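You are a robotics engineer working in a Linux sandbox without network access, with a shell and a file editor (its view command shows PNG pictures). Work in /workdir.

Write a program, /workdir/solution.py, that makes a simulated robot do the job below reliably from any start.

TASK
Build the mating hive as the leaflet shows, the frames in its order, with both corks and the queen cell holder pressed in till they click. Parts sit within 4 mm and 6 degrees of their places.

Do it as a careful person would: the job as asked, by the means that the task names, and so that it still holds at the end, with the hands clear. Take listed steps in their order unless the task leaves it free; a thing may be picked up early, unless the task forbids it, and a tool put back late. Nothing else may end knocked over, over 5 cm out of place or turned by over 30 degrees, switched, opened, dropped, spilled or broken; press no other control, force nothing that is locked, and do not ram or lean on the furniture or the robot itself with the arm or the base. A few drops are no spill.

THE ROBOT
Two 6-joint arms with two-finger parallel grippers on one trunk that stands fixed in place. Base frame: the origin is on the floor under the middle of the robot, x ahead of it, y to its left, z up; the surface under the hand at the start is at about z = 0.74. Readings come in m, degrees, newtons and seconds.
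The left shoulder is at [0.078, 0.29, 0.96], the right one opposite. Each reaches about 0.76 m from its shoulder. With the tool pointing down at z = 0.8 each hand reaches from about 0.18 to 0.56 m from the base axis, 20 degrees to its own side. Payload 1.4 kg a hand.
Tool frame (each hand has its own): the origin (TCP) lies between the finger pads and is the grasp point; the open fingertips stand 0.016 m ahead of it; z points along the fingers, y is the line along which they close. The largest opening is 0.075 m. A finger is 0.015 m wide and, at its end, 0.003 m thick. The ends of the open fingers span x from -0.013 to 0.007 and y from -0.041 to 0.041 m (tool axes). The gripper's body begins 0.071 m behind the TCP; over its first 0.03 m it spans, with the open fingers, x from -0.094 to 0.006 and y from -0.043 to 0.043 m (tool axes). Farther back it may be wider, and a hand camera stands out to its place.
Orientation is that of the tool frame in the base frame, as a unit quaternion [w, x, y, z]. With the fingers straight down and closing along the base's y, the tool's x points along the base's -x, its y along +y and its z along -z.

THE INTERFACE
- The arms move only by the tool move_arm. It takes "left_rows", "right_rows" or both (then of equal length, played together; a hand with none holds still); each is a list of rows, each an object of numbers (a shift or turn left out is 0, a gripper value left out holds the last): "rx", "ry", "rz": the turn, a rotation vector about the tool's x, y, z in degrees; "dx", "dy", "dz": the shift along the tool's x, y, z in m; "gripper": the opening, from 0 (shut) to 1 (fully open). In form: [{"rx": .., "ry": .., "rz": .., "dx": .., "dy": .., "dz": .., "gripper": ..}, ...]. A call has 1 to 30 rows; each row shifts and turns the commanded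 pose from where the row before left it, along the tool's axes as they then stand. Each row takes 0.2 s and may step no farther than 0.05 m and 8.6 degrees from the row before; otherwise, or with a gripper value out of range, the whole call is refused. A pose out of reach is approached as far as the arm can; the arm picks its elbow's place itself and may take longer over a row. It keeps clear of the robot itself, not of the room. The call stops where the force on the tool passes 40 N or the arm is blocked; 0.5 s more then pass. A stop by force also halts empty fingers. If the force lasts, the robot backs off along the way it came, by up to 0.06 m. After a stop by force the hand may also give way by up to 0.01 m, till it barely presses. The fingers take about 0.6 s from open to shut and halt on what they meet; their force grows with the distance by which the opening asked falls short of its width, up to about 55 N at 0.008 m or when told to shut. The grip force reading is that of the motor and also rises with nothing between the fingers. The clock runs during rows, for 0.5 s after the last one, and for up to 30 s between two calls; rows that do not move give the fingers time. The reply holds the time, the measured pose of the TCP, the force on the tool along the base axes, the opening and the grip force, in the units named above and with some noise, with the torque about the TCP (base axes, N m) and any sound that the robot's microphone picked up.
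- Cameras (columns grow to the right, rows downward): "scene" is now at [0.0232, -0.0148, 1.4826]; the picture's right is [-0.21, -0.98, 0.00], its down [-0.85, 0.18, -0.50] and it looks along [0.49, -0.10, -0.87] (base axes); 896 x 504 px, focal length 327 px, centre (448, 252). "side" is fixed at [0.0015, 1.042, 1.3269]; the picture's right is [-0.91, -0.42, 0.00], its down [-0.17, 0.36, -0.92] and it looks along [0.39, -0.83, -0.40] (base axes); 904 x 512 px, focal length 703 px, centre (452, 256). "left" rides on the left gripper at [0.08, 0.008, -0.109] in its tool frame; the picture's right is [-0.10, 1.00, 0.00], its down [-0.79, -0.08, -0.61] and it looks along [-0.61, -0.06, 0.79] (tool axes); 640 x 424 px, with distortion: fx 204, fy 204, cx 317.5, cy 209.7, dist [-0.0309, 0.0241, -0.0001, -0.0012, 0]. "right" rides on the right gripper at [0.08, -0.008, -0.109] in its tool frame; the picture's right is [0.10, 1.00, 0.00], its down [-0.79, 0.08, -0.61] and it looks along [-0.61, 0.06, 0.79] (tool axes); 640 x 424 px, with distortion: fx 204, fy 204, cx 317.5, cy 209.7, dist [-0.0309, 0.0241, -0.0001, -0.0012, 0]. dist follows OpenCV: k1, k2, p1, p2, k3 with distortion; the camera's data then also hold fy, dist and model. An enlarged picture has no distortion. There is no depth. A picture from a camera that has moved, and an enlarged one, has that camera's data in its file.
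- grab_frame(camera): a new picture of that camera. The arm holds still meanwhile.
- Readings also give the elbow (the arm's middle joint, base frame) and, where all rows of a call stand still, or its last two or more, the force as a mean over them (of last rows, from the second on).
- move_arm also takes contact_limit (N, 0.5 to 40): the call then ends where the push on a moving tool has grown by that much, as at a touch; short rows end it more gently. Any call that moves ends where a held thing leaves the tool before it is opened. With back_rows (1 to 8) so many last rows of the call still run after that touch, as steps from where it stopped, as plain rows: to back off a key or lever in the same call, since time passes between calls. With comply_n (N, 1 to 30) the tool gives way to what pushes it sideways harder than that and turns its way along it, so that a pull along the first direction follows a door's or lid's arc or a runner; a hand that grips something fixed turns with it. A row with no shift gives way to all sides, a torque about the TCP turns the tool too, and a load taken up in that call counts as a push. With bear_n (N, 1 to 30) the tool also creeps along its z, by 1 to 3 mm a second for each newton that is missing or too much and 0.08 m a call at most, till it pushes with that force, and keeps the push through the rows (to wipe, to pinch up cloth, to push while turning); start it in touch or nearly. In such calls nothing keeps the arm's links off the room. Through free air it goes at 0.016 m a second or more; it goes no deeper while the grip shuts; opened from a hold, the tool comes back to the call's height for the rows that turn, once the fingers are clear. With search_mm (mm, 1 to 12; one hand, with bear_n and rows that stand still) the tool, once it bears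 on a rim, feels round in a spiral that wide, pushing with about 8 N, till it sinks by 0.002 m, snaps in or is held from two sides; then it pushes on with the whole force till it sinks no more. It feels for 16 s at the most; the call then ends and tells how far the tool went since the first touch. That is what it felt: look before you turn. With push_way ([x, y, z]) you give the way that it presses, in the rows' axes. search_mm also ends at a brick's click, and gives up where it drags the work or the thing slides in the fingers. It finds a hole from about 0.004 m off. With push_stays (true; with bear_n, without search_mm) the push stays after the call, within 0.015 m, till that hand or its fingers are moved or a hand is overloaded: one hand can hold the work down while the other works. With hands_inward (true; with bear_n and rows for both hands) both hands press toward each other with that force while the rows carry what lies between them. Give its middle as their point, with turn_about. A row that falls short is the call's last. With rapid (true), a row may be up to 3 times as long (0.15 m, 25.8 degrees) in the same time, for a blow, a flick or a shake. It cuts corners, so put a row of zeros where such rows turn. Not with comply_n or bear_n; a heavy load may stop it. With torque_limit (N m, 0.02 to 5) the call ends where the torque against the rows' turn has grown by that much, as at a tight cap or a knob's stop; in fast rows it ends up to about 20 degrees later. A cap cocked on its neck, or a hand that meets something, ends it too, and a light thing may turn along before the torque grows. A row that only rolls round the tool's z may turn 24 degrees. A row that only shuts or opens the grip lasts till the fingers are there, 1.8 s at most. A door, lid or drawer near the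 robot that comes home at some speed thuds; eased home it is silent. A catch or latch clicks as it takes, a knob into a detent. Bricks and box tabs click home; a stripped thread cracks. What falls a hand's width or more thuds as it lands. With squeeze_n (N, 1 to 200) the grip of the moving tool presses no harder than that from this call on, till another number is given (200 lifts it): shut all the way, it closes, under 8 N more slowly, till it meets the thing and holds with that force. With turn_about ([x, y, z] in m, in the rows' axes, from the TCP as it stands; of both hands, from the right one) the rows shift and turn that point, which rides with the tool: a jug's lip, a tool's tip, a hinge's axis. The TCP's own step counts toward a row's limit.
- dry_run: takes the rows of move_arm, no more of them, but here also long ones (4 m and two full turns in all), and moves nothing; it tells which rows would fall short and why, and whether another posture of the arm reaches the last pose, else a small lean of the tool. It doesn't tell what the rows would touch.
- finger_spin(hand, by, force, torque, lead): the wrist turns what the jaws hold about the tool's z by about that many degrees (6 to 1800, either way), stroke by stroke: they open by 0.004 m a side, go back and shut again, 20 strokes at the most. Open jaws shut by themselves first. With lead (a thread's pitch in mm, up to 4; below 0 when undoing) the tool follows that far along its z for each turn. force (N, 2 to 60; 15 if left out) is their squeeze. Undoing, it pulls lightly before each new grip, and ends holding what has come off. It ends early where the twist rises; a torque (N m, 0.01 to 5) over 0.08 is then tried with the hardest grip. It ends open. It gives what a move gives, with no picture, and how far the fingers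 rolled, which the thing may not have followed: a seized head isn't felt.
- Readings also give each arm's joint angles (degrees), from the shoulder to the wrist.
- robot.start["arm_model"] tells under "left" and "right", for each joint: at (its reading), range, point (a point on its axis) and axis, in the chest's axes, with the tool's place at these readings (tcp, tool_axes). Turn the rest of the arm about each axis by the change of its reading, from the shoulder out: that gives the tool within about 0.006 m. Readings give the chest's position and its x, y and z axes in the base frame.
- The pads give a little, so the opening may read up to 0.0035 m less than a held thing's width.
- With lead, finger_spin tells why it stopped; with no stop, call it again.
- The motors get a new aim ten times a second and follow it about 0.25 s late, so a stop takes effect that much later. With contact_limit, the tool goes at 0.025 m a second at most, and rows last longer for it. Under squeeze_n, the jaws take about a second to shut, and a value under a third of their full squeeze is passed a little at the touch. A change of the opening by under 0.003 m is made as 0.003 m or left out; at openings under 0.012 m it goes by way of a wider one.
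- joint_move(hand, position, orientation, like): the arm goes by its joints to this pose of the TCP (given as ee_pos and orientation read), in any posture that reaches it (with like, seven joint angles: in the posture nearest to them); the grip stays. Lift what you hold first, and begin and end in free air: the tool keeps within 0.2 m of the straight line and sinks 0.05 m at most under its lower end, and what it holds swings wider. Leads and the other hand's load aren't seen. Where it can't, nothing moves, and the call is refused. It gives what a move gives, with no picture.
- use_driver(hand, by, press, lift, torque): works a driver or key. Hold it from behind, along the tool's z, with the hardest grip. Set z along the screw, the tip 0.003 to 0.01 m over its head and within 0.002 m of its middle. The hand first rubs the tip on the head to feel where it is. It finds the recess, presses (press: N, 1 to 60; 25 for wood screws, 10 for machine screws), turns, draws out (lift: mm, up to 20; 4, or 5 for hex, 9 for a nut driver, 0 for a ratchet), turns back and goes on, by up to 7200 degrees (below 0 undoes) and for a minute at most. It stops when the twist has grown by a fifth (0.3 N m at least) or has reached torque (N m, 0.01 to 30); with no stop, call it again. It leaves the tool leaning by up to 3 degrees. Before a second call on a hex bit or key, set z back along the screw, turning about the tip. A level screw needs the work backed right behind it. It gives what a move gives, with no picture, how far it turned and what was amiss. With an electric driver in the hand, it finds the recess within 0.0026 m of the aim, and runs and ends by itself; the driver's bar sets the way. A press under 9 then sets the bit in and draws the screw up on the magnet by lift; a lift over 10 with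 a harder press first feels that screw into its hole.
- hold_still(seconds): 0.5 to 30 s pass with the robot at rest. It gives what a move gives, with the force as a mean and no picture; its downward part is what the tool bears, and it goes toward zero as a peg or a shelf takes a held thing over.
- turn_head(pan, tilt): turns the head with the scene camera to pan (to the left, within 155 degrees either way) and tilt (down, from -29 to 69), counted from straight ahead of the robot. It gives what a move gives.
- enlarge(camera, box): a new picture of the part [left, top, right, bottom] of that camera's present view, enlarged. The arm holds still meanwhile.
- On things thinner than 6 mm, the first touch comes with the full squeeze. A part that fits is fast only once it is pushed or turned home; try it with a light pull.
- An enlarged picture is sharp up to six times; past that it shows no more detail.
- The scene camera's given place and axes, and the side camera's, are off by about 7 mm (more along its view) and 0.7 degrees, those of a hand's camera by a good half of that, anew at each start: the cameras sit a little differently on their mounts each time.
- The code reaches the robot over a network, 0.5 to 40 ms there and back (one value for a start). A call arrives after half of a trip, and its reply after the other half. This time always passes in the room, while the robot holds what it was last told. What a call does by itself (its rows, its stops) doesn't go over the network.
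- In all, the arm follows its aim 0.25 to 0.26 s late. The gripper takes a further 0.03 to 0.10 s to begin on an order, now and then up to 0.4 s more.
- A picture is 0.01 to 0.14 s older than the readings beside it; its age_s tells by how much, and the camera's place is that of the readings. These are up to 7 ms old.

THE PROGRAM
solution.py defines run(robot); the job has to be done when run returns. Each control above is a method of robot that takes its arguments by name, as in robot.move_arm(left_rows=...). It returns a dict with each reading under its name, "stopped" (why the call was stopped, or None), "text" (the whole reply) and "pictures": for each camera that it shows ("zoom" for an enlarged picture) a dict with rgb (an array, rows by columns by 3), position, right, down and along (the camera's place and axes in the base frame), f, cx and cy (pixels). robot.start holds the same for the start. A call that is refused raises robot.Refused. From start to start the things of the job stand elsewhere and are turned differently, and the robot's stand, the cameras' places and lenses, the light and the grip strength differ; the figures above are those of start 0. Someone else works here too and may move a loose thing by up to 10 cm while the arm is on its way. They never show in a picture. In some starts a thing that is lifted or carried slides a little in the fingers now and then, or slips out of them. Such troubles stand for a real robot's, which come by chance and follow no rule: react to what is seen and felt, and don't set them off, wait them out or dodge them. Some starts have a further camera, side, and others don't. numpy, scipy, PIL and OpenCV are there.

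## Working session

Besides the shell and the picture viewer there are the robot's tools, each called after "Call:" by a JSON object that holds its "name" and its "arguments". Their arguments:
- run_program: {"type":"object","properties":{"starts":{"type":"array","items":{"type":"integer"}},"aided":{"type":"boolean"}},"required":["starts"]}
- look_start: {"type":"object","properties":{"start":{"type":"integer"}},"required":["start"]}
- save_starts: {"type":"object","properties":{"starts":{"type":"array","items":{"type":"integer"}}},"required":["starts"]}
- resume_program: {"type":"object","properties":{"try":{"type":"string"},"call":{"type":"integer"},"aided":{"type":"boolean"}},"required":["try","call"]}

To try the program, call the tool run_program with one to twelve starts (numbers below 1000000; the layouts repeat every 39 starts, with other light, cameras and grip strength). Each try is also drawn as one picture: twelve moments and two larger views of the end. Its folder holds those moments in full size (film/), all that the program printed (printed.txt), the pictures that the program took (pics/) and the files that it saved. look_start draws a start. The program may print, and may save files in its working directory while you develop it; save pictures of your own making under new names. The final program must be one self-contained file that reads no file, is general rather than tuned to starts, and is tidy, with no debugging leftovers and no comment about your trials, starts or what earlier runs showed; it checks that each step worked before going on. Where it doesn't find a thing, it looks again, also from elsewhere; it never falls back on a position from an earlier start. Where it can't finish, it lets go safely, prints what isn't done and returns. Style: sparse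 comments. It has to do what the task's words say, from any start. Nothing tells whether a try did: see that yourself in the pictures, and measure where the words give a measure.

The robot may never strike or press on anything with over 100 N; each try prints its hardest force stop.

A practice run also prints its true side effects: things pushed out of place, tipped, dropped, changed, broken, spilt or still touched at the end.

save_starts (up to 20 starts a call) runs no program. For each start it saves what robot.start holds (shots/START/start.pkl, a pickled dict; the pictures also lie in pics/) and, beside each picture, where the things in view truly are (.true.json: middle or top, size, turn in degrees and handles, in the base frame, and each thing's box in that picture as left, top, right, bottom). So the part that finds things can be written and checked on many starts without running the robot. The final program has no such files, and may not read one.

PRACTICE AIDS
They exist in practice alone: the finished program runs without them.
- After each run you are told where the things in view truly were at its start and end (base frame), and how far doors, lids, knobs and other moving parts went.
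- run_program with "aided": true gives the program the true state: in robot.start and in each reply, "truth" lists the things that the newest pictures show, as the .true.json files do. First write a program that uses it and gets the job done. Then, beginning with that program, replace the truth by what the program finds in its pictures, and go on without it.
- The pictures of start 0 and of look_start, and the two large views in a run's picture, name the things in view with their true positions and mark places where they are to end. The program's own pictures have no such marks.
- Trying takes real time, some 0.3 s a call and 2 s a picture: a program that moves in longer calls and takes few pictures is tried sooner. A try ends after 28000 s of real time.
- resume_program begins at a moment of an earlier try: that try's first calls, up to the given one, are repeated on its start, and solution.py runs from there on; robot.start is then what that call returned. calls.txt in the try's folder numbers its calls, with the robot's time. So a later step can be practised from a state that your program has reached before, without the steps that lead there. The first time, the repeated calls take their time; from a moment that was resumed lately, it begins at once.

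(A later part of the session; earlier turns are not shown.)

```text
truly, at the start (base frame, m): side wall middle [0.495, 0.105, 0.794], turned -97.0 degrees; side wall middle [0.543, 0.099, 0.794], turned -97.0 degrees; entrance wall middle [0.434, 0.05, 0.794], turned -97.0 degrees; entrance slide middle [0.197, -0.106, 0.744], turned 24.0 degrees; vent wall middle [0.45, 0.173, 0.794], turned -97.0 degrees; vent slide middle [0.566, -0.24, 0.744], turned -18.0 degrees; frame feeder middle [0.294, 0.1, 0.792], turned -92.0 degrees; honey frame middle [0.298, 0.208, 0.792], turned -92.0 degrees; dark comb frame middle [0.291, 0.028, 0.792], turned -92.0 degrees; dark comb frame middle [0.3, 0.28, 0.792], turned -92.0 degrees; dark comb frame middle [0.295, 0.136, 0.792], turned -92.0 degrees; honey frame middle [0.293, 0.064, 0.792], turned -92.0 degrees; wax sheet frame middle [0.299, 0.244, 0.792], turned -92.0 degrees; dummy board middle [0.297, 0.172, 0.792], turned -92.0 degrees; crown board middle [0.301, -0.546, 0.753], turned 97.0 degrees; hive roof middle [0.595, -0.535, 0.776], turned 161.0 degrees
truly, at the end (base frame, m): side wall middle [0.495, 0.105, 0.794], turned -97.0 degrees; side wall middle [0.543, 0.099, 0.794], turned -97.0 degrees; entrance wall middle [0.434, 0.05, 0.794], turned -97.0 degrees; entrance slide middle [0.196, -0.086, 0.751], turned -16.0 degrees; vent wall middle [0.45, 0.173, 0.794], turned -97.0 degrees; vent slide middle [0.566, -0.24, 0.744], turned -18.0 degrees; frame feeder middle [0.294, 0.1, 0.792], turned -92.0 degrees; honey frame middle [0.298, 0.208, 0.792], turned -92.0 degrees; dark comb frame middle [0.291, 0.028, 0.792], turned -92.0 degrees; dark comb frame middle [0.3, 0.28, 0.792], turned -92.0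 degrees; dark comb frame middle [0.295, 0.136, 0.792], turned -92.0 degrees; honey frame middle [0.293, 0.064, 0.792], turned -92.0 degrees; wax sheet frame middle [0.299, 0.244, 0.792], turned -92.0 degrees; dummy board middle [0.297, 0.172, 0.792], turned -92.0 degrees; crown board middle [0.301, -0.546, 0.753], turned 97.0 degrees; hive roof middle [0.595, -0.535, 0.776], turned 161.0 degrees
get(id(a.load)), 'hold': a.hold.__dict__ if a.load else None} for a in b.arms]))
              ^^^^^^^^^^^^^^^^^^^^^^^^^^^^^^^^^^^^^^^^^^^^^^^^^^^^^^^^^^^^^^^^^^^^^^^^^^^^^^^^^^^^^^^^^^^^^^^^^^^^^^^^^^^^^^^^^^^^^^^^^^^^^^^^^^^^^^^^^^^^^^^^^^^^^^^^^^^^^^^^^^^^^^^^^^^^^^^^^^^^^^^^^^^^^^^^^^^^^^^^^^^^^^^^^^^^^^^^^
_pickle.PicklingError: Can't pickle <class '<run_path>.Arm'>: import of module '<run_path>' failed

During handling of the above exception, another exception occurred:

Traceback (most recent call last):
  File "solution.py", line 2826, in run
    log('FAILED', traceback.format_exc()[-900:]); save(b, 'fail'); print('FAILED', repr(e)[:200])
                                                  ~~~~^^^^^^^^^^^
  File "solution.py", line 2789, in save
    pickle.dump(dict(st=state(b), lens={h: {**b.robot.start['pictures'][h]} for h in HANDS}, n=SPY.n, tag=tag), open('ck_%s.pkl' % tag, 'wb'))
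                        ~~~~~^^^
  File "solution.py", line 2785, in state
    return pickle.dumps(dict(things=[{**{k: v for k, v in t.__dict__.items() if k not in ('shape', 'base')}, 'base': idx.get(id(t.base))} for t in w.things],
           ~~~~~~~~~~~~^^^^^^^^^^^^^^^^^^^^^^^^^^^^^^^^^^^^^^^^^^^^^^^^^^^^^^^^^^^^^^^^^^^^^^^^^^^^^^^^^^^^^^^^^^^^^^^^^^^^^^^^^^^^^^^^^^^^^^^^^^^^^^^^^^^^^^
_pickle.PicklingError: Can't pickle <class '<run_path>.Arm'>: import of module '<run_path>' failed

start 27: the program crashed; ended at 320 s after 110 calls; force stops 0; side effects: none; picture: runs/017_start27/film.png
truly, at the start (base frame, m): side wall middle [0.554, 0.17, 0.794], turned -87.0 degrees; side wall middle [0.602, 0.173, 0.794], turned -87.0 degrees; entrance wall middle [0.504, 0.105, 0.794], turned -87.0 degrees; entrance slide middle [0.344, -0.136, 0.749], turned 79.0 degrees; vent wall middle [0.497, 0.229, 0.794], turned -87.0 degrees; vent slide middle [0.254, -0.15, 0.744], turned 101.0 degrees; frame feeder middle [0.317, 0.1, 0.792], turned -92.0 degrees; honey frame middle [0.32, 0.208, 0.792], turned -92.0 degrees; dark comb frame middle [0.316, 0.028, 0.792], turned -92.0 degrees; dark comb frame middle [0.322, 0.28, 0.792], turned -92.0 degrees; dark comb frame middle [0.318, 0.136, 0.792], turned -92.0 degrees; honey frame middle [0.316, 0.064, 0.792], turned -92.0 degrees; wax sheet frame middle [0.321, 0.244, 0.792], turned -92.0 degrees; dummy board middle [0.319, 0.172, 0.792], turned -92.0 degrees; crown board middle [0.319, -0.477, 0.753], turned -85.0 degrees; hive roof middle [0.528, -0.508, 0.776], turned -95.0 degrees
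truly, at the end (base frame, m): side wall middle [0.554, 0.17, 0.794], turned -87.0 degrees; side wall middle [0.602, 0.173, 0.794], turned -87.0 degrees; entrance wall middle [0.504, 0.105, 0.794], turned -87.0 degrees; entrance slide middle [0.282, -0.087, 0.744], turned -156.0 degrees; vent wall middle [0.497, 0.229, 0.794], turned -87.0 degrees; vent slide middle [0.254, -0.15, 0.744], turned 101.0 degrees; frame feeder middle [0.317, 0.1, 0.792], turned -92.0 degrees; honey frame middle [0.32, 0.208, 0.792], turned -92.0 degrees; dark comb frame middle [0.316, 0.028, 0.792], turned -92.0 degrees; dark comb frame middle [0.322, 0.28, 0.792], turned -92.0 degrees; dark comb frame middle [0.318, 0.136, 0.792], turned -92.0 degrees; honey frame middle [0.316, 0.064, 0.792], turned -92.0 degrees; wax sheet frame middle [0.321, 0.244, 0.792], turned -92.0 degrees; dummy board middle [0.319, 0.172, 0.792], turned -92.0 degrees; crown board middle [0.319, -0.477, 0.753], turned -85.0 degrees; hive roof middle [0.528, -0.508, 0.776], turned -95.0 degrees
get(id(a.load)), 'hold': a.hold.__dict__ if a.load else None} for a in b.arms]))
              ^^^^^^^^^^^^^^^^^^^^^^^^^^^^^^^^^^^^^^^^^^^^^^^^^^^^^^^^^^^^^^^^^^^^^^^^^^^^^^^^^^^^^^^^^^^^^^^^^^^^^^^^^^^^^^^^^^^^^^^^^^^^^^^^^^^^^^^^^^^^^^^^^^^^^^^^^^^^^^^^^^^^^^^^^^^^^^^^^^^^^^^^^^^^^^^^^^^^^^^^^^^^^^^^^^^^^^^^^
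_pickle.PicklingError: Can't pickle <class '<run_path>.Arm'>: import of module '<run_path>' failed

During handling of the above exception, another exception occurred:

Traceback (most recent call last):
  File "solution.py", line 2826, in run
    log('FAILED', traceback.format_exc()[-900:]); save(b, 'fail'); print('FAILED', repr(e)[:200])
                                                  ~~~~^^^^^^^^^^^
  File "solution.py", line 2789, in save
    pickle.dump(dict(st=state(b), lens={h: {**b.robot.start['pictures'][h]} for h in HANDS}, n=SPY.n, tag=tag), open('ck_%s.pkl' % tag, 'wb'))
                        ~~~~~^^^
  File "solution.py", line 2785, in state
    return pickle.dumps(dict(things=[{**{k: v for k, v in t.__dict__.items() if k not in ('shape', 'base')}, 'base': idx.get(id(t.base))} for t in w.things],
           ~~~~~~~~~~~~^^^^^^^^^^^^^^^^^^^^^^^^^^^^^^^^^^^^^^^^^^^^^^^^^^^^^^^^^^^^^^^^^^^^^^^^^^^^^^^^^^^^^^^^^^^^^^^^^^^^^^^^^^^^^^^^^^^^^^^^^^^^^^^^^^^^^^
_pickle.PicklingError: Can't pickle <class '<run_path>.Arm'>: import of module '<run_path>' failed

start 28: the program crashed; ended at 790 s after 268 calls; force stops 1, the hardest at 42 N; side effects: none; picture: runs/017_start28/film.png
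truly, at the start (base frame, m): side wall middle [0.488, 0.083, 0.794], turned -104.0 degrees; side wall middle [0.534, 0.071, 0.794], turned -104.0 degrees; entrance wall middle [0.42, 0.036, 0.794], turned -104.0 degrees; entrance slide middle [0.3, -0.205, 0.749], turned -90.0 degrees; vent wall middle [0.451, 0.156, 0.794], turned -104.0 degrees; vent slide middle [0.213, -0.385, 0.744], turned 6.0 degrees; frame feeder middle [0.341, -0.178, 0.78], turned -177.0 degrees; honey frame middle [0.283, 0.15, 0.792], turned -90.0 degrees; dark comb frame middle [0.284, -0.03, 0.792], turned -90.0 degrees; dark comb frame middle [0.282, 0.222, 0.792], turned -90.0 degrees; dark comb frame middle [0.283, 0.078, 0.792], turned -90.0 degrees; honey frame middle [0.284, 0.006, 0.792], turned -90.0 degrees; wax sheet frame middle [0.283, 0.186, 0.792], turned -90.0 degrees; dummy board middle [0.283, 0.114, 0.792], turned -90.0 degrees; crown board middle [0.271, -0.59, 0.753], turned 79.0 degrees; hive roof middle [0.564, -0.597, 0.776], turned 161.0 degrees
truly, at the end (base frame, m): side wall middle [0.488, 0.083, 0.794], turned -104.0 degrees; side wall middle [0.534, 0.071, 0.794], turned -104.0 degrees; entrance wall middle [0.42, 0.036, 0.794], turned -104.0 degrees; entrance slide middle [0.307, -0.19, 0.756], turned -57.0 degrees; vent wall middle [0.451, 0.156, 0.794], turned -104.0 degrees; vent slide middle [0.303, -0.411, 0.744], turned 32.0 degrees; frame feeder middle [0.348, -0.177, 0.78], turned -170.0 degrees; honey frame middle [0.283, 0.15, 0.792], turned -90.0 degrees; dark comb frame middle [0.284, -0.03, 0.792], turned -90.0 degrees; dark comb frame middle [0.282, 0.222, 0.792], turned -90.0 degrees; dark comb frame middle [0.283, 0.078, 0.792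], turned -90.0 degrees; honey frame middle [0.284, 0.006, 0.792], turned -90.0 degrees; wax sheet frame middle [0.283, 0.186, 0.792], turned -90.0 degrees; dummy board middle [0.283, 0.114, 0.792], turned -90.0 degrees; crown board middle [0.271, -0.59, 0.753], turned 79.0 degrees; hive roof middle [0.564, -0.597, 0.776], turned 161.0 degrees
get(id(a.load)), 'hold': a.hold.__dict__ if a.load else None} for a in b.arms]))
              ^^^^^^^^^^^^^^^^^^^^^^^^^^^^^^^^^^^^^^^^^^^^^^^^^^^^^^^^^^^^^^^^^^^^^^^^^^^^^^^^^^^^^^^^^^^^^^^^^^^^^^^^^^^^^^^^^^^^^^^^^^^^^^^^^^^^^^^^^^^^^^^^^^^^^^^^^^^^^^^^^^^^^^^^^^^^^^^^^^^^^^^^^^^^^^^^^^^^^^^^^^^^^^^^^^^^^^^^^
_pickle.PicklingError: Can't pickle <class '<run_path>.Arm'>: import of module '<run_path>' failed

During handling of the above exception, another exception occurred:

Traceback (most recent call last):
  File "solution.py", line 2826, in run
    log('FAILED', traceback.format_exc()[-900:]); save(b, 'fail'); print('FAILED', repr(e)[:200])
                                                  ~~~~^^^^^^^^^^^
  File "solution.py", line 2789, in save
    pickle.dump(dict(st=state(b), lens={h: {**b.robot.start['pictures'][h]} for h in HANDS}, n=SPY.n, tag=tag), open('ck_%s.pkl' % tag, 'wb'))
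                        ~~~~~^^^
  File "solution.py", line 2785, in state
    return pickle.dumps(dict(things=[{**{k: v for k, v in t.__dict__.items() if k not in ('shape', 'base')}, 'base': idx.get(id(t.base))} for t in w.things],
           ~~~~~~~~~~~~^^^^^^^^^^^^^^^^^^^^^^^^^^^^^^^^^^^^^^^^^^^^^^^^^^^^^^^^^^^^^^^^^^^^^^^^^^^^^^^^^^^^^^^^^^^^^^^^^^^^^^^^^^^^^^^^^^^^^^^^^^^^^^^^^^^^^^
_pickle.PicklingError: Can't pickle <class '<run_path>.Arm'>: import of module '<run_path>' failed

start 29: the program crashed; ended at 213 s after 85 calls; force stops 0; side effects: none; picture: runs/017_start29/film.png
truly, at the start (base frame, m): side wall middle [0.606, 0.26, 0.794], turned -95.0 degrees; side wall middle [0.654, 0.256, 0.794], turned -95.0 degrees; entrance wall middle [0.547, 0.203, 0.794], turned -95.0 degrees; entrance slide middle [0.306, -0.149, 0.744], turned -3.0 degrees; vent wall middle [0.558, 0.326, 0.794], turned -95.0 degrees; vent slide middle [0.295, -0.232, 0.744], turned 10.0 degrees; frame feeder middle [0.366, 0.185, 0.792], turned -88.0 degrees; honey frame middle [0.362, 0.293, 0.792], turned -88.0 degrees; dark comb frame middle [0.368, 0.113, 0.792], turned -88.0 degrees; dark comb frame middle [0.36, 0.365, 0.792], turned -88.0 degrees; dark comb frame middle [0.364, 0.221, 0.792], turned -88.0 degrees; honey frame middle [0.367, 0.149, 0.792], turned -88.0 degrees; wax sheet frame middle [0.361, 0.329, 0.792], turned -88.0 degrees; dummy board middle [0.363, 0.257, 0.792], turned -88.0 degrees; crown board middle [0.36, -0.427, 0.753], turned -93.0 degrees; hive roof middle [0.676, -0.441, 0.776], turned 163.0 degrees
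truly, at the end (base frame, m): side wall middle [0.597, -0.09, 0.81], turned 90.0 degrees; side wall middle [0.654, 0.256, 0.794], turned -95.0 degrees; entrance wall middle [0.547, 0.203, 0.794], turned -95.0 degrees; entrance slide middle [0.306, -0.149, 0.744], turned -3.0 degrees; vent wall middle [0.558, 0.326, 0.794], turned -95.0 degrees; vent slide middle [0.295, -0.232, 0.744], turned 10.0 degrees; frame feeder middle [0.366, 0.185, 0.792], turned -88.0 degrees; honey frame middle [0.362, 0.293, 0.792], turned -88.0 degrees; dark comb frame middle [0.368, 0.113, 0.792], turned -88.0 degrees; dark comb frame middle [0.36, 0.365, 0.792], turned -88.0 degrees; dark comb frame middle [0.364, 0.221, 0.792], turned -88.0 degrees; honey frame middle [0.367, 0.149, 0.792], turned -88.0 degrees; wax sheet frame middle [0.361, 0.329, 0.792], turned -88.0 degrees; dummy board middle [0.363, 0.257, 0.792], turned -88.0 degrees; crown board middle [0.36, -0.427, 0.753], turned -93.0 degrees; hive roof middle [0.676, -0.441, 0.776], turned 163.0 degrees
get(id(a.load)), 'hold': a.hold.__dict__ if a.load else None} for a in b.arms]))
              ^^^^^^^^^^^^^^^^^^^^^^^^^^^^^^^^^^^^^^^^^^^^^^^^^^^^^^^^^^^^^^^^^^^^^^^^^^^^^^^^^^^^^^^^^^^^^^^^^^^^^^^^^^^^^^^^^^^^^^^^^^^^^^^^^^^^^^^^^^^^^^^^^^^^^^^^^^^^^^^^^^^^^^^^^^^^^^^^^^^^^^^^^^^^^^^^^^^^^^^^^^^^^^^^^^^^^^^^^
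_pickle.PicklingError: Can't pickle <class '<run_path>.Arm'>: import of module '<run_path>' failed

During handling of the above exception, another exception occurred:

Traceback (most recent call last):
  File "solution.py", line 2826, in run
    log('FAILED', traceback.format_exc()[-900:]); save(b, 'fail'); print('FAILED', repr(e)[:200])
                                                  ~~~~^^^^^^^^^^^
  File "solution.py", line 2789, in save
    pickle.dump(dict(st=state(b), lens={h: {**b.robot.start['pictures'][h]} for h in HANDS}, n=SPY.n, tag=tag), open('ck_%s.pkl' % tag, 'wb'))
                        ~~~~~^^^
  File "solution.py", line 2785, in state
    return pickle.dumps(dict(things=[{**{k: v for k, v in t.__dict__.items() if k not in ('shape', 'base')}, 'base': idx.get(id(t.base))} for t in w.things],
           ~~~~~~~~~~~~^^^^^^^^^^^^^^^^^^^^^^^^^^^^^^^^^^^^^^^^^^^^^^^^^^^^^^^^^^^^^^^^^^^^^^^^^^^^^^^^^^^^^^^^^^^^^^^^^^^^^^^^^^^^^^^^^^^^^^^^^^^^^^^^^^^^^^
_pickle.PicklingError: Can't pickle <class '<run_path>.Arm'>: import of module '<run_path>' failed

start 30: the program crashed; ended at 255 s after 98 calls; force stops 0; side effects: none; picture: runs/017_start30/film.png
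truly, at the start (base frame, m): side wall middle [0.586, 0.108, 0.794], turned -80.0 degrees; side wall middle [0.634, 0.116, 0.794], turned -80.0 degrees; entrance wall middle [0.544, 0.038, 0.794], turned -80.0 degrees; entrance slide middle [0.333, -0.325, 0.747], turned -72.0 degrees; vent wall middle [0.523, 0.16, 0.794], turned -80.0 degrees; vent slide middle [0.417, -0.161, 0.748], turned 38.0 degrees; frame feeder middle [0.309, -0.18, 0.78], turned -167.0 degrees; honey frame middle [0.385, 0.215, 0.792], turned -95.0 degrees; dark comb frame middle [0.371, 0.036, 0.792], turned -95.0 degrees; dark comb frame middle [0.391, 0.287, 0.792], turned -95.0 degrees; dark comb frame middle [0.379, 0.144, 0.792], turned -95.0 degrees; honey frame middle [0.374, 0.072, 0.792], turned -95.0 degrees; wax sheet frame middle [0.388, 0.251, 0.792], turned -95.0 degrees; dummy board middle [0.382, 0.18, 0.792], turned -95.0 degrees; crown board middle [0.389, -0.52, 0.753], turned -98.0 degrees; hive roof middle [0.593, -0.563, 0.776], turned -96.0 degrees
truly, at the end (base frame, m): side wall middle [0.586, 0.108, 0.794], turned -80.0 degrees; side wall middle [0.634, 0.116, 0.794], turned -80.0 degrees; entrance wall middle [0.544, 0.038, 0.794], turned -80.0 degrees; entrance slide middle [0.333, -0.325, 0.747], turned -72.0 degrees; vent wall middle [0.523, 0.16, 0.794], turned -80.0 degrees; vent slide middle [0.415, -0.35, 0.744], turned -118.0 degrees; frame feeder middle [0.309, -0.18, 0.78], turned -167.0 degrees; honey frame middle [0.385, 0.215, 0.792], turned -95.0 degrees; dark comb frame middle [0.371, 0.036, 0.792], turned -95.0 degrees; dark comb frame middle [0.391, 0.287, 0.792], turned -95.0 degrees; dark comb frame middle [0.379, 0.144, 0.792],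 turned -95.0 degrees; honey frame middle [0.374, 0.072, 0.792], turned -95.0 degrees; wax sheet frame middle [0.388, 0.251, 0.792], turned -95.0 degrees; dummy board middle [0.382, 0.18, 0.792], turned -95.0 degrees; crown board middle [0.389, -0.52, 0.753], turned -98.0 degrees; hive roof middle [0.593, -0.563, 0.776], turned -96.0 degrees
get(id(a.load)), 'hold': a.hold.__dict__ if a.load else None} for a in b.arms]))
              ^^^^^^^^^^^^^^^^^^^^^^^^^^^^^^^^^^^^^^^^^^^^^^^^^^^^^^^^^^^^^^^^^^^^^^^^^^^^^^^^^^^^^^^^^^^^^^^^^^^^^^^^^^^^^^^^^^^^^^^^^^^^^^^^^^^^^^^^^^^^^^^^^^^^^^^^^^^^^^^^^^^^^^^^^^^^^^^^^^^^^^^^^^^^^^^^^^^^^^^^^^^^^^^^^^^^^^^^^
_pickle.PicklingError: Can't pickle <class '<run_path>.Arm'>: import of module '<run_path>' failed

During handling of the above exception, another exception occurred:

Traceback (most recent call last):
  File "solution.py", line 2826, in run
    log('FAILED', traceback.format_exc()[-900:]); save(b, 'fail'); print('FAILED', repr(e)[:200])
                                                  ~~~~^^^^^^^^^^^
  File "solution.py", line 2789, in save
    pickle.dump(dict(st=state(b), lens={h: {**b.robot.start['pictures'][h]} for h in HANDS}, n=SPY.n, tag=tag), open('ck_%s.pkl' % tag, 'wb'))
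                        ~~~~~^^^
  File "solution.py", line 2785, in state
    return pickle.dumps(dict(things=[{**{k: v for k, v in t.__dict__.items() if k not in ('shape', 'base')}, 'base': idx.get(id(t.base))} for t in w.things],
           ~~~~~~~~~~~~^^^^^^^^^^^^^^^^^^^^^^^^^^^^^^^^^^^^^^^^^^^^^^^^^^^^^^^^^^^^^^^^^^^^^^^^^^^^^^^^^^^^^^^^^^^^^^^^^^^^^^^^^^^^^^^^^^^^^^^^^^^^^^^^^^^^^^
_pickle.PicklingError: Can't pickle <class '<run_path>.Arm'>: import of module '<run_path>' failed

start 31: the program crashed; ended at 248 s after 102 calls; force stops 0; side effects: none; picture: runs/017_start31/film.png
truly, at the start (base frame, m): side wall middle [0.644, 0.236, 0.794], turned -85.0 degrees; side wall middle [0.692, 0.24, 0.794], turned -85.0 degrees; entrance wall middle [0.595, 0.17, 0.794], turned -85.0 degrees; entrance slide middle [0.421, -0.261, 0.744], turned -90.0 degrees; vent wall middle [0.585, 0.293, 0.794], turned -85.0 degrees; vent slide middle [0.46, -0.05, 0.751], turned 140.0 degrees; frame feeder middle [0.423, 0.216, 0.792], turned -99.0 degrees; honey frame middle [0.44, 0.323, 0.792], turned -99.0 degrees; dark comb frame middle [0.412, 0.145, 0.792], turned -99.0 degrees; dark comb frame middle [0.451, 0.394, 0.792], turned -99.0 degrees; dark comb frame middle [0.429, 0.252, 0.792], turned -99.0 degrees; honey frame middle [0.418, 0.181, 0.792], turned -99.0 degrees; wax sheet frame middle [0.446, 0.358, 0.792], turned -99.0 degrees; dummy board middle [0.434, 0.287, 0.792], turned -99.0 degrees; crown board middle [0.475, -0.441, 0.753], turned -93.0 degrees; hive roof middle [0.673, -0.511, 0.776], turned -91.0 degrees
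truly, at the end (base frame, m): side wall middle [0.644, 0.236, 0.794], turned -85.0 degrees; side wall middle [0.692, 0.24, 0.794], turned -85.0 degrees; entrance wall middle [0.595, 0.17, 0.794], turned -85.0 degrees; entrance slide middle [0.421, -0.261, 0.744], turned -90.0 degrees; vent wall middle [0.585, 0.293, 0.794], turned -85.0 degrees; vent slide middle [0.448, -0.058, 0.751], turned 157.0 degrees; frame feeder middle [0.423, 0.216, 0.792], turned -99.0 degrees; honey frame middle [0.44, 0.323, 0.792], turned -99.0 degrees; dark comb frame middle [0.412, 0.145, 0.792], turned -99.0 degrees; dark comb frame middle [0.451, 0.394, 0.792], turned -99.0 degrees; dark comb frame middle [0.429, 0.252, 0.792], turned -99.0 degrees; honey frame middle [0.418, 0.181, 0.792], turned -99.0 degrees; wax sheet frame middle [0.446, 0.358, 0.792], turned -99.0 degrees; dummy board middle [0.434, 0.287, 0.792], turned -99.0 degrees; crown board middle [0.475, -0.441, 0.753], turned -93.0 degrees; hive roof middle [0.673, -0.511, 0.776], turned -91.0 degrees
get(id(a.load)), 'hold': a.hold.__dict__ if a.load else None} for a in b.arms]))
              ^^^^^^^^^^^^^^^^^^^^^^^^^^^^^^^^^^^^^^^^^^^^^^^^^^^^^^^^^^^^^^^^^^^^^^^^^^^^^^^^^^^^^^^^^^^^^^^^^^^^^^^^^^^^^^^^^^^^^^^^^^^^^^^^^^^^^^^^^^^^^^^^^^^^^^^^^^^^^^^^^^^^^^^^^^^^^^^^^^^^^^^^^^^^^^^^^^^^^^^^^^^^^^^^^^^^^^^^^
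_pickle.PicklingError: Can't pickle <class '<run_path>.Arm'>: import of module '<run_path>' failed

During handling of the above exception, another exception occurred:

Traceback (most recent call last):
  File "solution.py", line 2826, in run
    log('FAILED', traceback.format_exc()[-900:]); save(b, 'fail'); print('FAILED', repr(e)[:200])
                                                  ~~~~^^^^^^^^^^^
  File "solution.py", line 2789, in save
    pickle.dump(dict(st=state(b), lens={h: {**b.robot.start['pictures'][h]} for h in HANDS}, n=SPY.n, tag=tag), open('ck_%s.pkl' % tag, 'wb'))
                        ~~~~~^^^
  File "solution.py", line 2785, in state
    return pickle.dumps(dict(things=[{**{k: v for k, v in t.__dict__.items() if k not in ('shape', 'base')}, 'base': idx.get(id(t.base))} for t in w.things],
           ~~~~~~~~~~~~^^^^^^^^^^^^^^^^^^^^^^^^^^^^^^^^^^^^^^^^^^^^^^^^^^^^^^^^^^^^^^^^^^^^^^^^^^^^^^^^^^^^^^^^^^^^^^^^^^^^^^^^^^^^^^^^^^^^^^^^^^^^^^^^^^^^^^
_pickle.PicklingError: Can't pickle <class '<run_path>.Arm'>: import of module '<run_path>' failed
```

```bash
cd /workdir && ls && cat src/z_debug.py
```

```text
b0.pkl
b1.pkl
bp.py
build.py
dev.py
dev2.py
dims.py
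e1.py
e10.py
e11.py
e12.py
e2.py
e3.py
e4.py
e5.py
e6.py
e7.py
e8.py
e9.py
ed.py
kv.pkl
lg.sh
log.txt
mont.py
par.sh
pics
runs
shots
solution.py
src
src_old
src_old2
src_old3
src_old4
src_old5
src_old6
start0
t_all.py
t_allsum.py
t_b2.py
t_bench.py
t_bundle.py
t_col.py
t_col2.py
t_dbg.py
t_dbg2.py
t_dim.py
t_dry.py
t_find.py
t_fing.py
t_fing2.py
t_fitdim.py
t_grip.py
t_held.py
t_hive.py
t_hole.py
t_jump.py
t_kin.py
t_leaf.py
t_leaf2.py
t_log.py
t_look.py
t_map.py
t_mos.py
t_o.py
t_odds.py
t_plan.py
t_plat.py
t_rack.py
t_rel.py
t_rep.py
t_repsum.py
t_roof.py
t_slide.py
t_small.py
t_stat.py
t_tmp.py
t_world.py
t_zoom.py
v
variants.py
w0.pkl
worlds.pkl
ws
x1.py
x2.py
x3.py
x4.py
x5.py
x_common.py
x_survey.py
z_debug.pycat: src/z_debug.py: No such file or directory
```

```bash
cd /workdir && cat src/k_build.py
```

```text
# ---------------------------------------------------------------- getting at things

class Fetcher(Handler):
    def planner(self, part, place, step=None):
        room = self.world.room([part], step) if step else self.room([part])
        return Planner(self.arms, room, part.name, landings(part.name, place), way_in(part.name), self.world.top())

    def outlook(self, spots, weight):
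        """The arm and pose from which the hand's camera sees the most of some weighted spots, and those that it sees."""
        room, options = self.room(), []
        for arm in self.arms:
            aims = spots[RNG.choice(len(spots), 600, p=weight / weight.sum())]
            Ts = np.array([tool_pose(aim, RNG.normal(0, 0.35, 3) - Z, RNG.normal(0, 1, 3)) @ at(-50, 0, -RNG.uniform(90, 230)) for aim in aims])
            q, spare = arm.solve(Ts)
            Ts, q = Ts[spare > 8], q[spare > 8]
            for T in Ts[room.clear(arm, q, arm.width, 3)][:80]:
                eye = eyes_of(T[None])[0]
                x, y, z = ((spots - eye) @ T[:3, :3]).T
                seen = (-0.5 * z < x) & (x < 0.2 * z) & (np.abs(y) < 0.6 * z) & (z < 0.42) & (eye[2] - spots[:, 2] > 0.7 * z)
                seen[seen] = room.shows(eye, spots[seen])
                options.append((weight @ seen, arm, T, seen))
        if not any(o[0] for o in options):
            raise Snag('no place to look from')
        return max(options, key=lambda o: o[0])[1:]

    def scan(self, names):
        """Looks from close by for parts that are missing or doubtful."""
        world = self.world
        doubtful = [t for t in world.known() if t.name in names and not t.sure and t.base is None]
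        world.things = [t for t in world.things if t not in doubtful]
        spots, weight = world.nooks(np.array(self.robot.start['pictures']['scene']['position']))
        for thing in doubtful:
            weight += 50 * np.exp(-np.sum((spots - thing.centre)[:, :2] ** 2, 1) / 0.03 ** 2)
        for _ in range(10):
            if not set(names) & set(world.missing()):
                return
            arm, T, seen = self.outlook(spots, weight)
            self.park(arm.other)
            self.reach(arm, T)
            self.look(arm, np.vstack([spots[seen], spots[seen] + 0.03 * Z, arm.T[:3, 3]]))
            world.search(arm.view, arm.body(), fallen=True, least=0.65)
            weight[seen] *= 0.02

    def fetch(self, part, plan):
        """Takes a part in whatever way it can be had and sets it down where there is room."""
        arm = plan.chain
        self.park(arm.other)
        if not self.sight(arm, part, plan.hold):
            return
        G = self.close_on(arm, part, plan.hold)
        self.tried[part.name] += 1
        square = any(abs(arm.width / MM + 0.8 - width) < 1.5 for _, _, width, _, _ in SPOTS[part.name])
        if arm.width < 1.5 * MM or not square and self.tried[part.name] % 3:
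            raise Snag('the fingers have no sound hold of the %s' % part.name)
        arm.load, arm.G, arm.hold = part, G, Holds(G, arm.width, max(plan.hold.opening, arm.width + 0.01), 0)
        arm.source, arm.clicked, part.sure = (None, part.T), False, False
        arm.glide(shifted(arm.T, 0.03 * Z))
        self.reach(arm, shifted(plan.S, 0.03 * Z) @ G)
        self.look(arm, carry(arm.T, [(0.06, 0.12, 0.06), (0.06, -0.12, 0.06), (0, 0, 0)]))
        self.lower(arm, shifted(plan.S, 0.002 * Z))
        self.scan([part.name])

    def shove(self, thing, hardship, gain):
        """Drags or pushes a thing over the table, if that makes it less hard to deal with."""
        plan = Slider(self.arms, self.world, thing).best(hardship, gain)
        if not np.isfinite(plan.cost):
            return False
        arm, hold, first = plan.chain, plan.hold, thing.T
        self.park(arm.other)
        if not self.sight(arm, thing, hold):
            return True
        if plan.kind == 'drag':
            self.close_on(arm, thing, hold)
            end = shifted(plan.end, 3 * MM * Z)
            arm.glide(shifted(arm.T, 3 * MM * Z))
            arm.glide(end, 0.005)
            arm.glide(shifted(end, ((end - arm.T)[:3, 3] * (0.8, 0.8, 0)).clip(-0.01, 0.01)), 0.004)
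            arm.glide(shifted(arm.T, -2 * MM * Z))
            arm.grip(hold.width + 2 * MM, hold.opening)
        else:
            back = -0.01 * unit((plan.end - first @ hold.A)[:3, 3])
            self.reach(arm, shifted(thing.T @ hold.A, back + 0.02 * Z))
            self.see_part(arm, thing, 0.3)
            arm.glide(shifted(thing.T @ hold.A, back))
            arm.glide(thing.T @ inv(first) @ plan.end, 0.004)
            arm.glide(shifted(arm.T, back + 0.01 * Z))
        self.world.move(thing, plan.S)
        arm.back_off()
        self.world.review(self.overview())
        return True

    def free(self, part, place, step=None):
        """Does something to make a part easier to take. Tells whether there was anything to do."""
        planner = self.planner(part, place)
        if part.name in SMALL:
            plan = planner.aside(planner.picks(part.T, [0.03 * Z], rough_grips(part.name)), part.T, self.planner(part, place, step))
            if np.isfinite(plan.cost):
                self.fetch(part, plan)
                return True
        hardship = functools.partial(planner.hardship, holds=planner.ends() if part.name == 'roof' else None)
        return part.base is None and (self.shove(part, hardship, 1) or step is None and self.make_room(part, place))

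    def shift(self, thing, hardship, gain):
        """Moves a thing so that it is less hard to deal with, but never far from where it stood."""
        def bounded(S):
            return hardship(S) + [1000 * (shift > 0.046 or angle > 20) for shift, angle in (gap(T, thing.stood) for T in S)]

        return self.shove(thing, bounded, gain)

    def shift_to(self, thing, site):
        ends = 0.14 * np.outer(BOTH, Y if thing.name == 'rack' else X)
        return self.shift(thing, lambda S: np.linalg.norm(placed(S, ends) - carry(site, ends), axis=(1, 2)) / MM, 12)

    def make_room(self, part, place):
        """Moves a thing a little that stands too close to a part."""
        world, options = self.world, []
        for thing in world.known([part]):
            if thing.name in HANDLES and np.linalg.norm(carry(thing.T, outline(thing.name)) - part.centre, axis=1).min() < 0.1:
                now = thing.T
                sites = np.array([shifted(thing.stood @ turn(Z, yaw), 0.041 * turn(Z, way)[:3, 0]) for way in range(0, 360, 30) for yaw in (-16, -8, 0, 8, 16)])
                risk = Slider(self.arms, world, thing).risk(sites) + [gap(site, now)[1] / 10 for site in sites]
                for k in np.flatnonzero(risk < risk.min() + 9):
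                    world.move(thing, sites[k])
                    ease = sum(np.exp(-h.cost / 3).sum() for h in self.planner(part, place).picks(part.T, [], rough_grips(part.name)).values())
                    options += [(risk[k] / 3 - np.log(ease), thing, sites[k])] if ease else []
                world.move(thing, now)
        return any(self.shift_to(thing, site) for _, thing, site in sorted(options, key=lambda o: o[0])[:4])

    def easy(self, part, place):
        x, y, z = carry(inv(self.world['hive'].T) @ part.T, outline(part.name)).T / MM
        if np.any((np.abs(x) < 152) & (np.abs(y) < 68) & (z > 20)):
            return False
        planner = self.planner(part, place, part.name)
        picks = planner.picks(part.T, way_out(part))
        return sum(np.sum(h.cost < 4) for h in picks.values()) > 3 and np.isfinite(planner.plan(picks).cost)

    def sort_out(self, up_to=1.0):
        """Moves the small parts that won't be easy to take when their turn comes. Returns those that stay hard."""
        stuck = []
        for name, local in {name: local for name, local in STEPS if name in SMALL}.items():
            place = self.world.place(local)
            for _ in range(4):
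                hard = [t for t in self.world.known() if t.name == name and t.centre[0] < up_to and not self.easy(t, place)]
                self.tried['sort', name] += bool(hard)
                if self.tried['sort', name] > 7 or not any(self.free(part, place, name) for part in hard):
                    stuck += hard
                    break
        return stuck

    def prepare(self):
        """Sees to it that the parts and their places can be got at, before the walls stand in the way."""
        world, x = self.world, self.world['hive'].stood[0, 3]
        self.scan(list(DEPTH))
        if x > 0.552 or any(t.centre[0] > x for t in self.sort_out()):
            world.site = shifted(world['hive'].stood, -0.042 * X)
            self.sort_out(x)
            for _ in range(4):
                if not self.shift_to(world['hive'], world.site):
                    break
            world.site = None
            self.sort_out()


# ---------------------------------------------------------------- the work

class Builder(Fetcher):
    def begin(self):
        world = self.world
        for arm in self.arms:
            arm.glide(shifted(arm.T, Z * max(0, 1.0 - arm.T[2, 3])))
        for pan, tilt in ((-8, 57), (-16, 53), (2, 53)):
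            view = self.overview(pan, tilt)
            world.survey(view)
            if all(world[name] for name in ('hive', 'stand', 'rack', 'roof', 'crown board')):
                break
        if not world['hive']:
            raise Snag('the hive is not to be seen')
        world.search(view)
        for arm in self.arms:
            self.calibrate(arm)

    def advance(self, part, parent, local):
        """Brings a part to its place, or some way towards it."""
        planner, seen = self.planner(part, parent.T @ local), parent.T
        arm = next((a for a in self.arms if a.load is part), None)
        there = part.base is self.world['hive'] and np.linalg.norm((part.T - parent.T @ local)[:2, 3]) < 4 * MM
        if there and part.name in PRESSED and part.T[2, 2] > 0.98:
            return self.press(part, parent.T @ local)
        plan = planner.plan(planner.picks(part.T, way_out(part)) if arm is None else {arm: arm.hold[None]})
        if arm is None and part.name not in SMALL and plan.cost > 14:
            plan = cheapest([plan, planner.plan(planner.picks(part.T, way_out(part), rough_grips(part.name)))])
        if arm is None and part.name == 'roof' and part.base is None and 14 < plan.cost < np.inf and self.tried[part] < 2:
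            self.tried[part] += 1
            if self.free(part, parent.T @ local):
                return
        if not np.isfinite(plan.cost):
            if arm is not None:
                return self.put_aside(arm)
            if any(planner.ends().values()):
                done = self.free(part, parent.T @ local)
            else:
                done = self.shift(self.world['hive'], lambda S: planner.hardship(S @ inv(self.world['hive'].T) @ parent.T @ local), 1)
            if not done:
                raise Snag('no way to get at the %s' % part.name)
            return
        if arm is None:
            arm = plan.chain
            self.park(arm.other)
            if not self.sight(arm, part, plan.hold):
                return
            part.home = there and any(astray(part, T) < 2.5 for T in alike(part.name, parent.T @ local))
            if part.home:
                return
            self.pick(arm, part, plan.hold)
        while plan.kind == 'hand over':
            self.hand_over(arm, plan)
            arm, plan = plan.taker, plan.then
        if plan.kind == 'place':
            end = inv(seen) @ plan.S
            self.insert(arm, parent, end, min(alike(part.name, local), key=lambda T: gap(T, end)[1]))
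        else:
            self.set_down(arm, plan.S)

    def put_aside(self, arm):
        part = arm.load
        planner = self.planner(part, part.T)
        poses = [group[0].T for group in rests(part.name, True)]
        for T in poses + [part.T] if part.sure else [part.T] + poses:
            plan = planner.aside({arm: arm.hold[None]}, T, planner)
            if np.isfinite(plan.cost):
                self.reach(arm, shifted(plan.S, 0.03 * Z) @ arm.G)
                return self.lower(arm, plan.S)
        raise Snag('no room to put the %s down' % part.name)

    def withdraw(self, arm):
        """Draws a hand, with what it holds, out from between the things."""
        part = arm.load
        if part is not None and (arm.lost or arm.width < arm.hold.width - 5 * MM):
            arm.load, part.sure, (part.base, part.T) = None, False, arm.source
        elif part is not None and part.name in PRESSED and arm.clicked:
            (part.base, part.T), part.home = arm.source, True
            return self.let_go(arm)
        if arm.load is None and np.abs(arm.q - PARKED).max() > 5:
            arm.grip(max(arm.width, arm.opening))
            arm.back_off()
        elif arm.load is not None:
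            lifts = [shifted(arm.T, Z * h * MM) for h in range(0, 140, 10)]
            q, spare = arm.solve(lifts)
            done = self.room().clear(arm, q, arm.width, 1, arm.carried()) | (np.r_[spare[1:], -9] < 0)
            if done.argmax():
                arm.glide(lifts[done.argmax()], 0.005)

    def recover(self):
        """Clears the hands away and takes stock."""
        for arm in sorted(self.arms, key=lambda a: a.load is not None):
            self.withdraw(arm)
            self.park(arm)
        holder = next((a for a in self.arms if a.load), None)
        if holder and not holder.load.sure:
            self.put_aside(holder)
        elif holder:
            if self.see_load(holder, None, self.world['hive']):
                return
            self.go(holder, PARKED)
        self.world.review(self.overview())

    def persist(self, action, *args):
        reason = None
        for _ in range(8):
            try:
                if reason:
                    self.recover()
                return action(*args)
            except (Snag, self.robot.Refused) as snag:
                reason = snag
                if self.attempt:
                    arm, name, G = self.attempt
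                    arm.mishaps[name].append(G)
                self.attempt = None
        raise Snag(reason)

    def step(self, name, local):
        world, hive = self.world, self.world['hive']
        world.due = name, local
        parent, spot = world[PARENT.get(name, 'hive')], carry(hive.T @ local, 0 * Z)
        if parent is not hive:
            local = inv(dict(STEPS)[parent.name]) @ local
            if parent.name == 'crown board' and parent.T[:3, 0] @ hive.T[:3, 0] < 0:
                local = turn(Z, 180) @ local
        for _ in range(12):
            if not any(a.load for a in self.arms) and not any(t.name == name and not t.home and (t.sure or t.base) for t in world.known()):
                self.scan([name])
            parts = [a.load for a in self.arms if a.load] or [t for t in world.known() if t.name == name and not t.home]
            if not parts:
                raise Snag('the %s is not to be seen' % name)
            part = min(parts, key=lambda t: np.linalg.norm(t.centre - spot) + (t.base is not hive and not t.sure))
            self.advance(part, parent, local)
            if part.home:
                return
        raise Snag('the %s does not come within reach' % name)

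    def finish(self):
        """Lets go of what is still held and takes the hands away."""
        for arm in sorted(self.arms, key=lambda a: a.load is not None):
            with contextlib.suppress(Snag, self.robot.Refused):
                if arm.load is not None:
                    self.withdraw(arm)
                if arm.load is not None:
                    self.put_aside(arm)
                self.park(arm)

    def build(self):
        left = list(STEPS)
        try:
            self.begin()
            with contextlib.suppress(Snag):
                self.persist(self.prepare)
            while left:
                self.persist(self.step, *left[0])
                left.pop(0)
        except (Snag, self.robot.Refused) as snag:
            print('Stopped: %s. Not in place: %s.' % (snag, ', '.join(name for name, _ in left)))
        self.finish()


def run(robot):
    Builder(robot).build()
```

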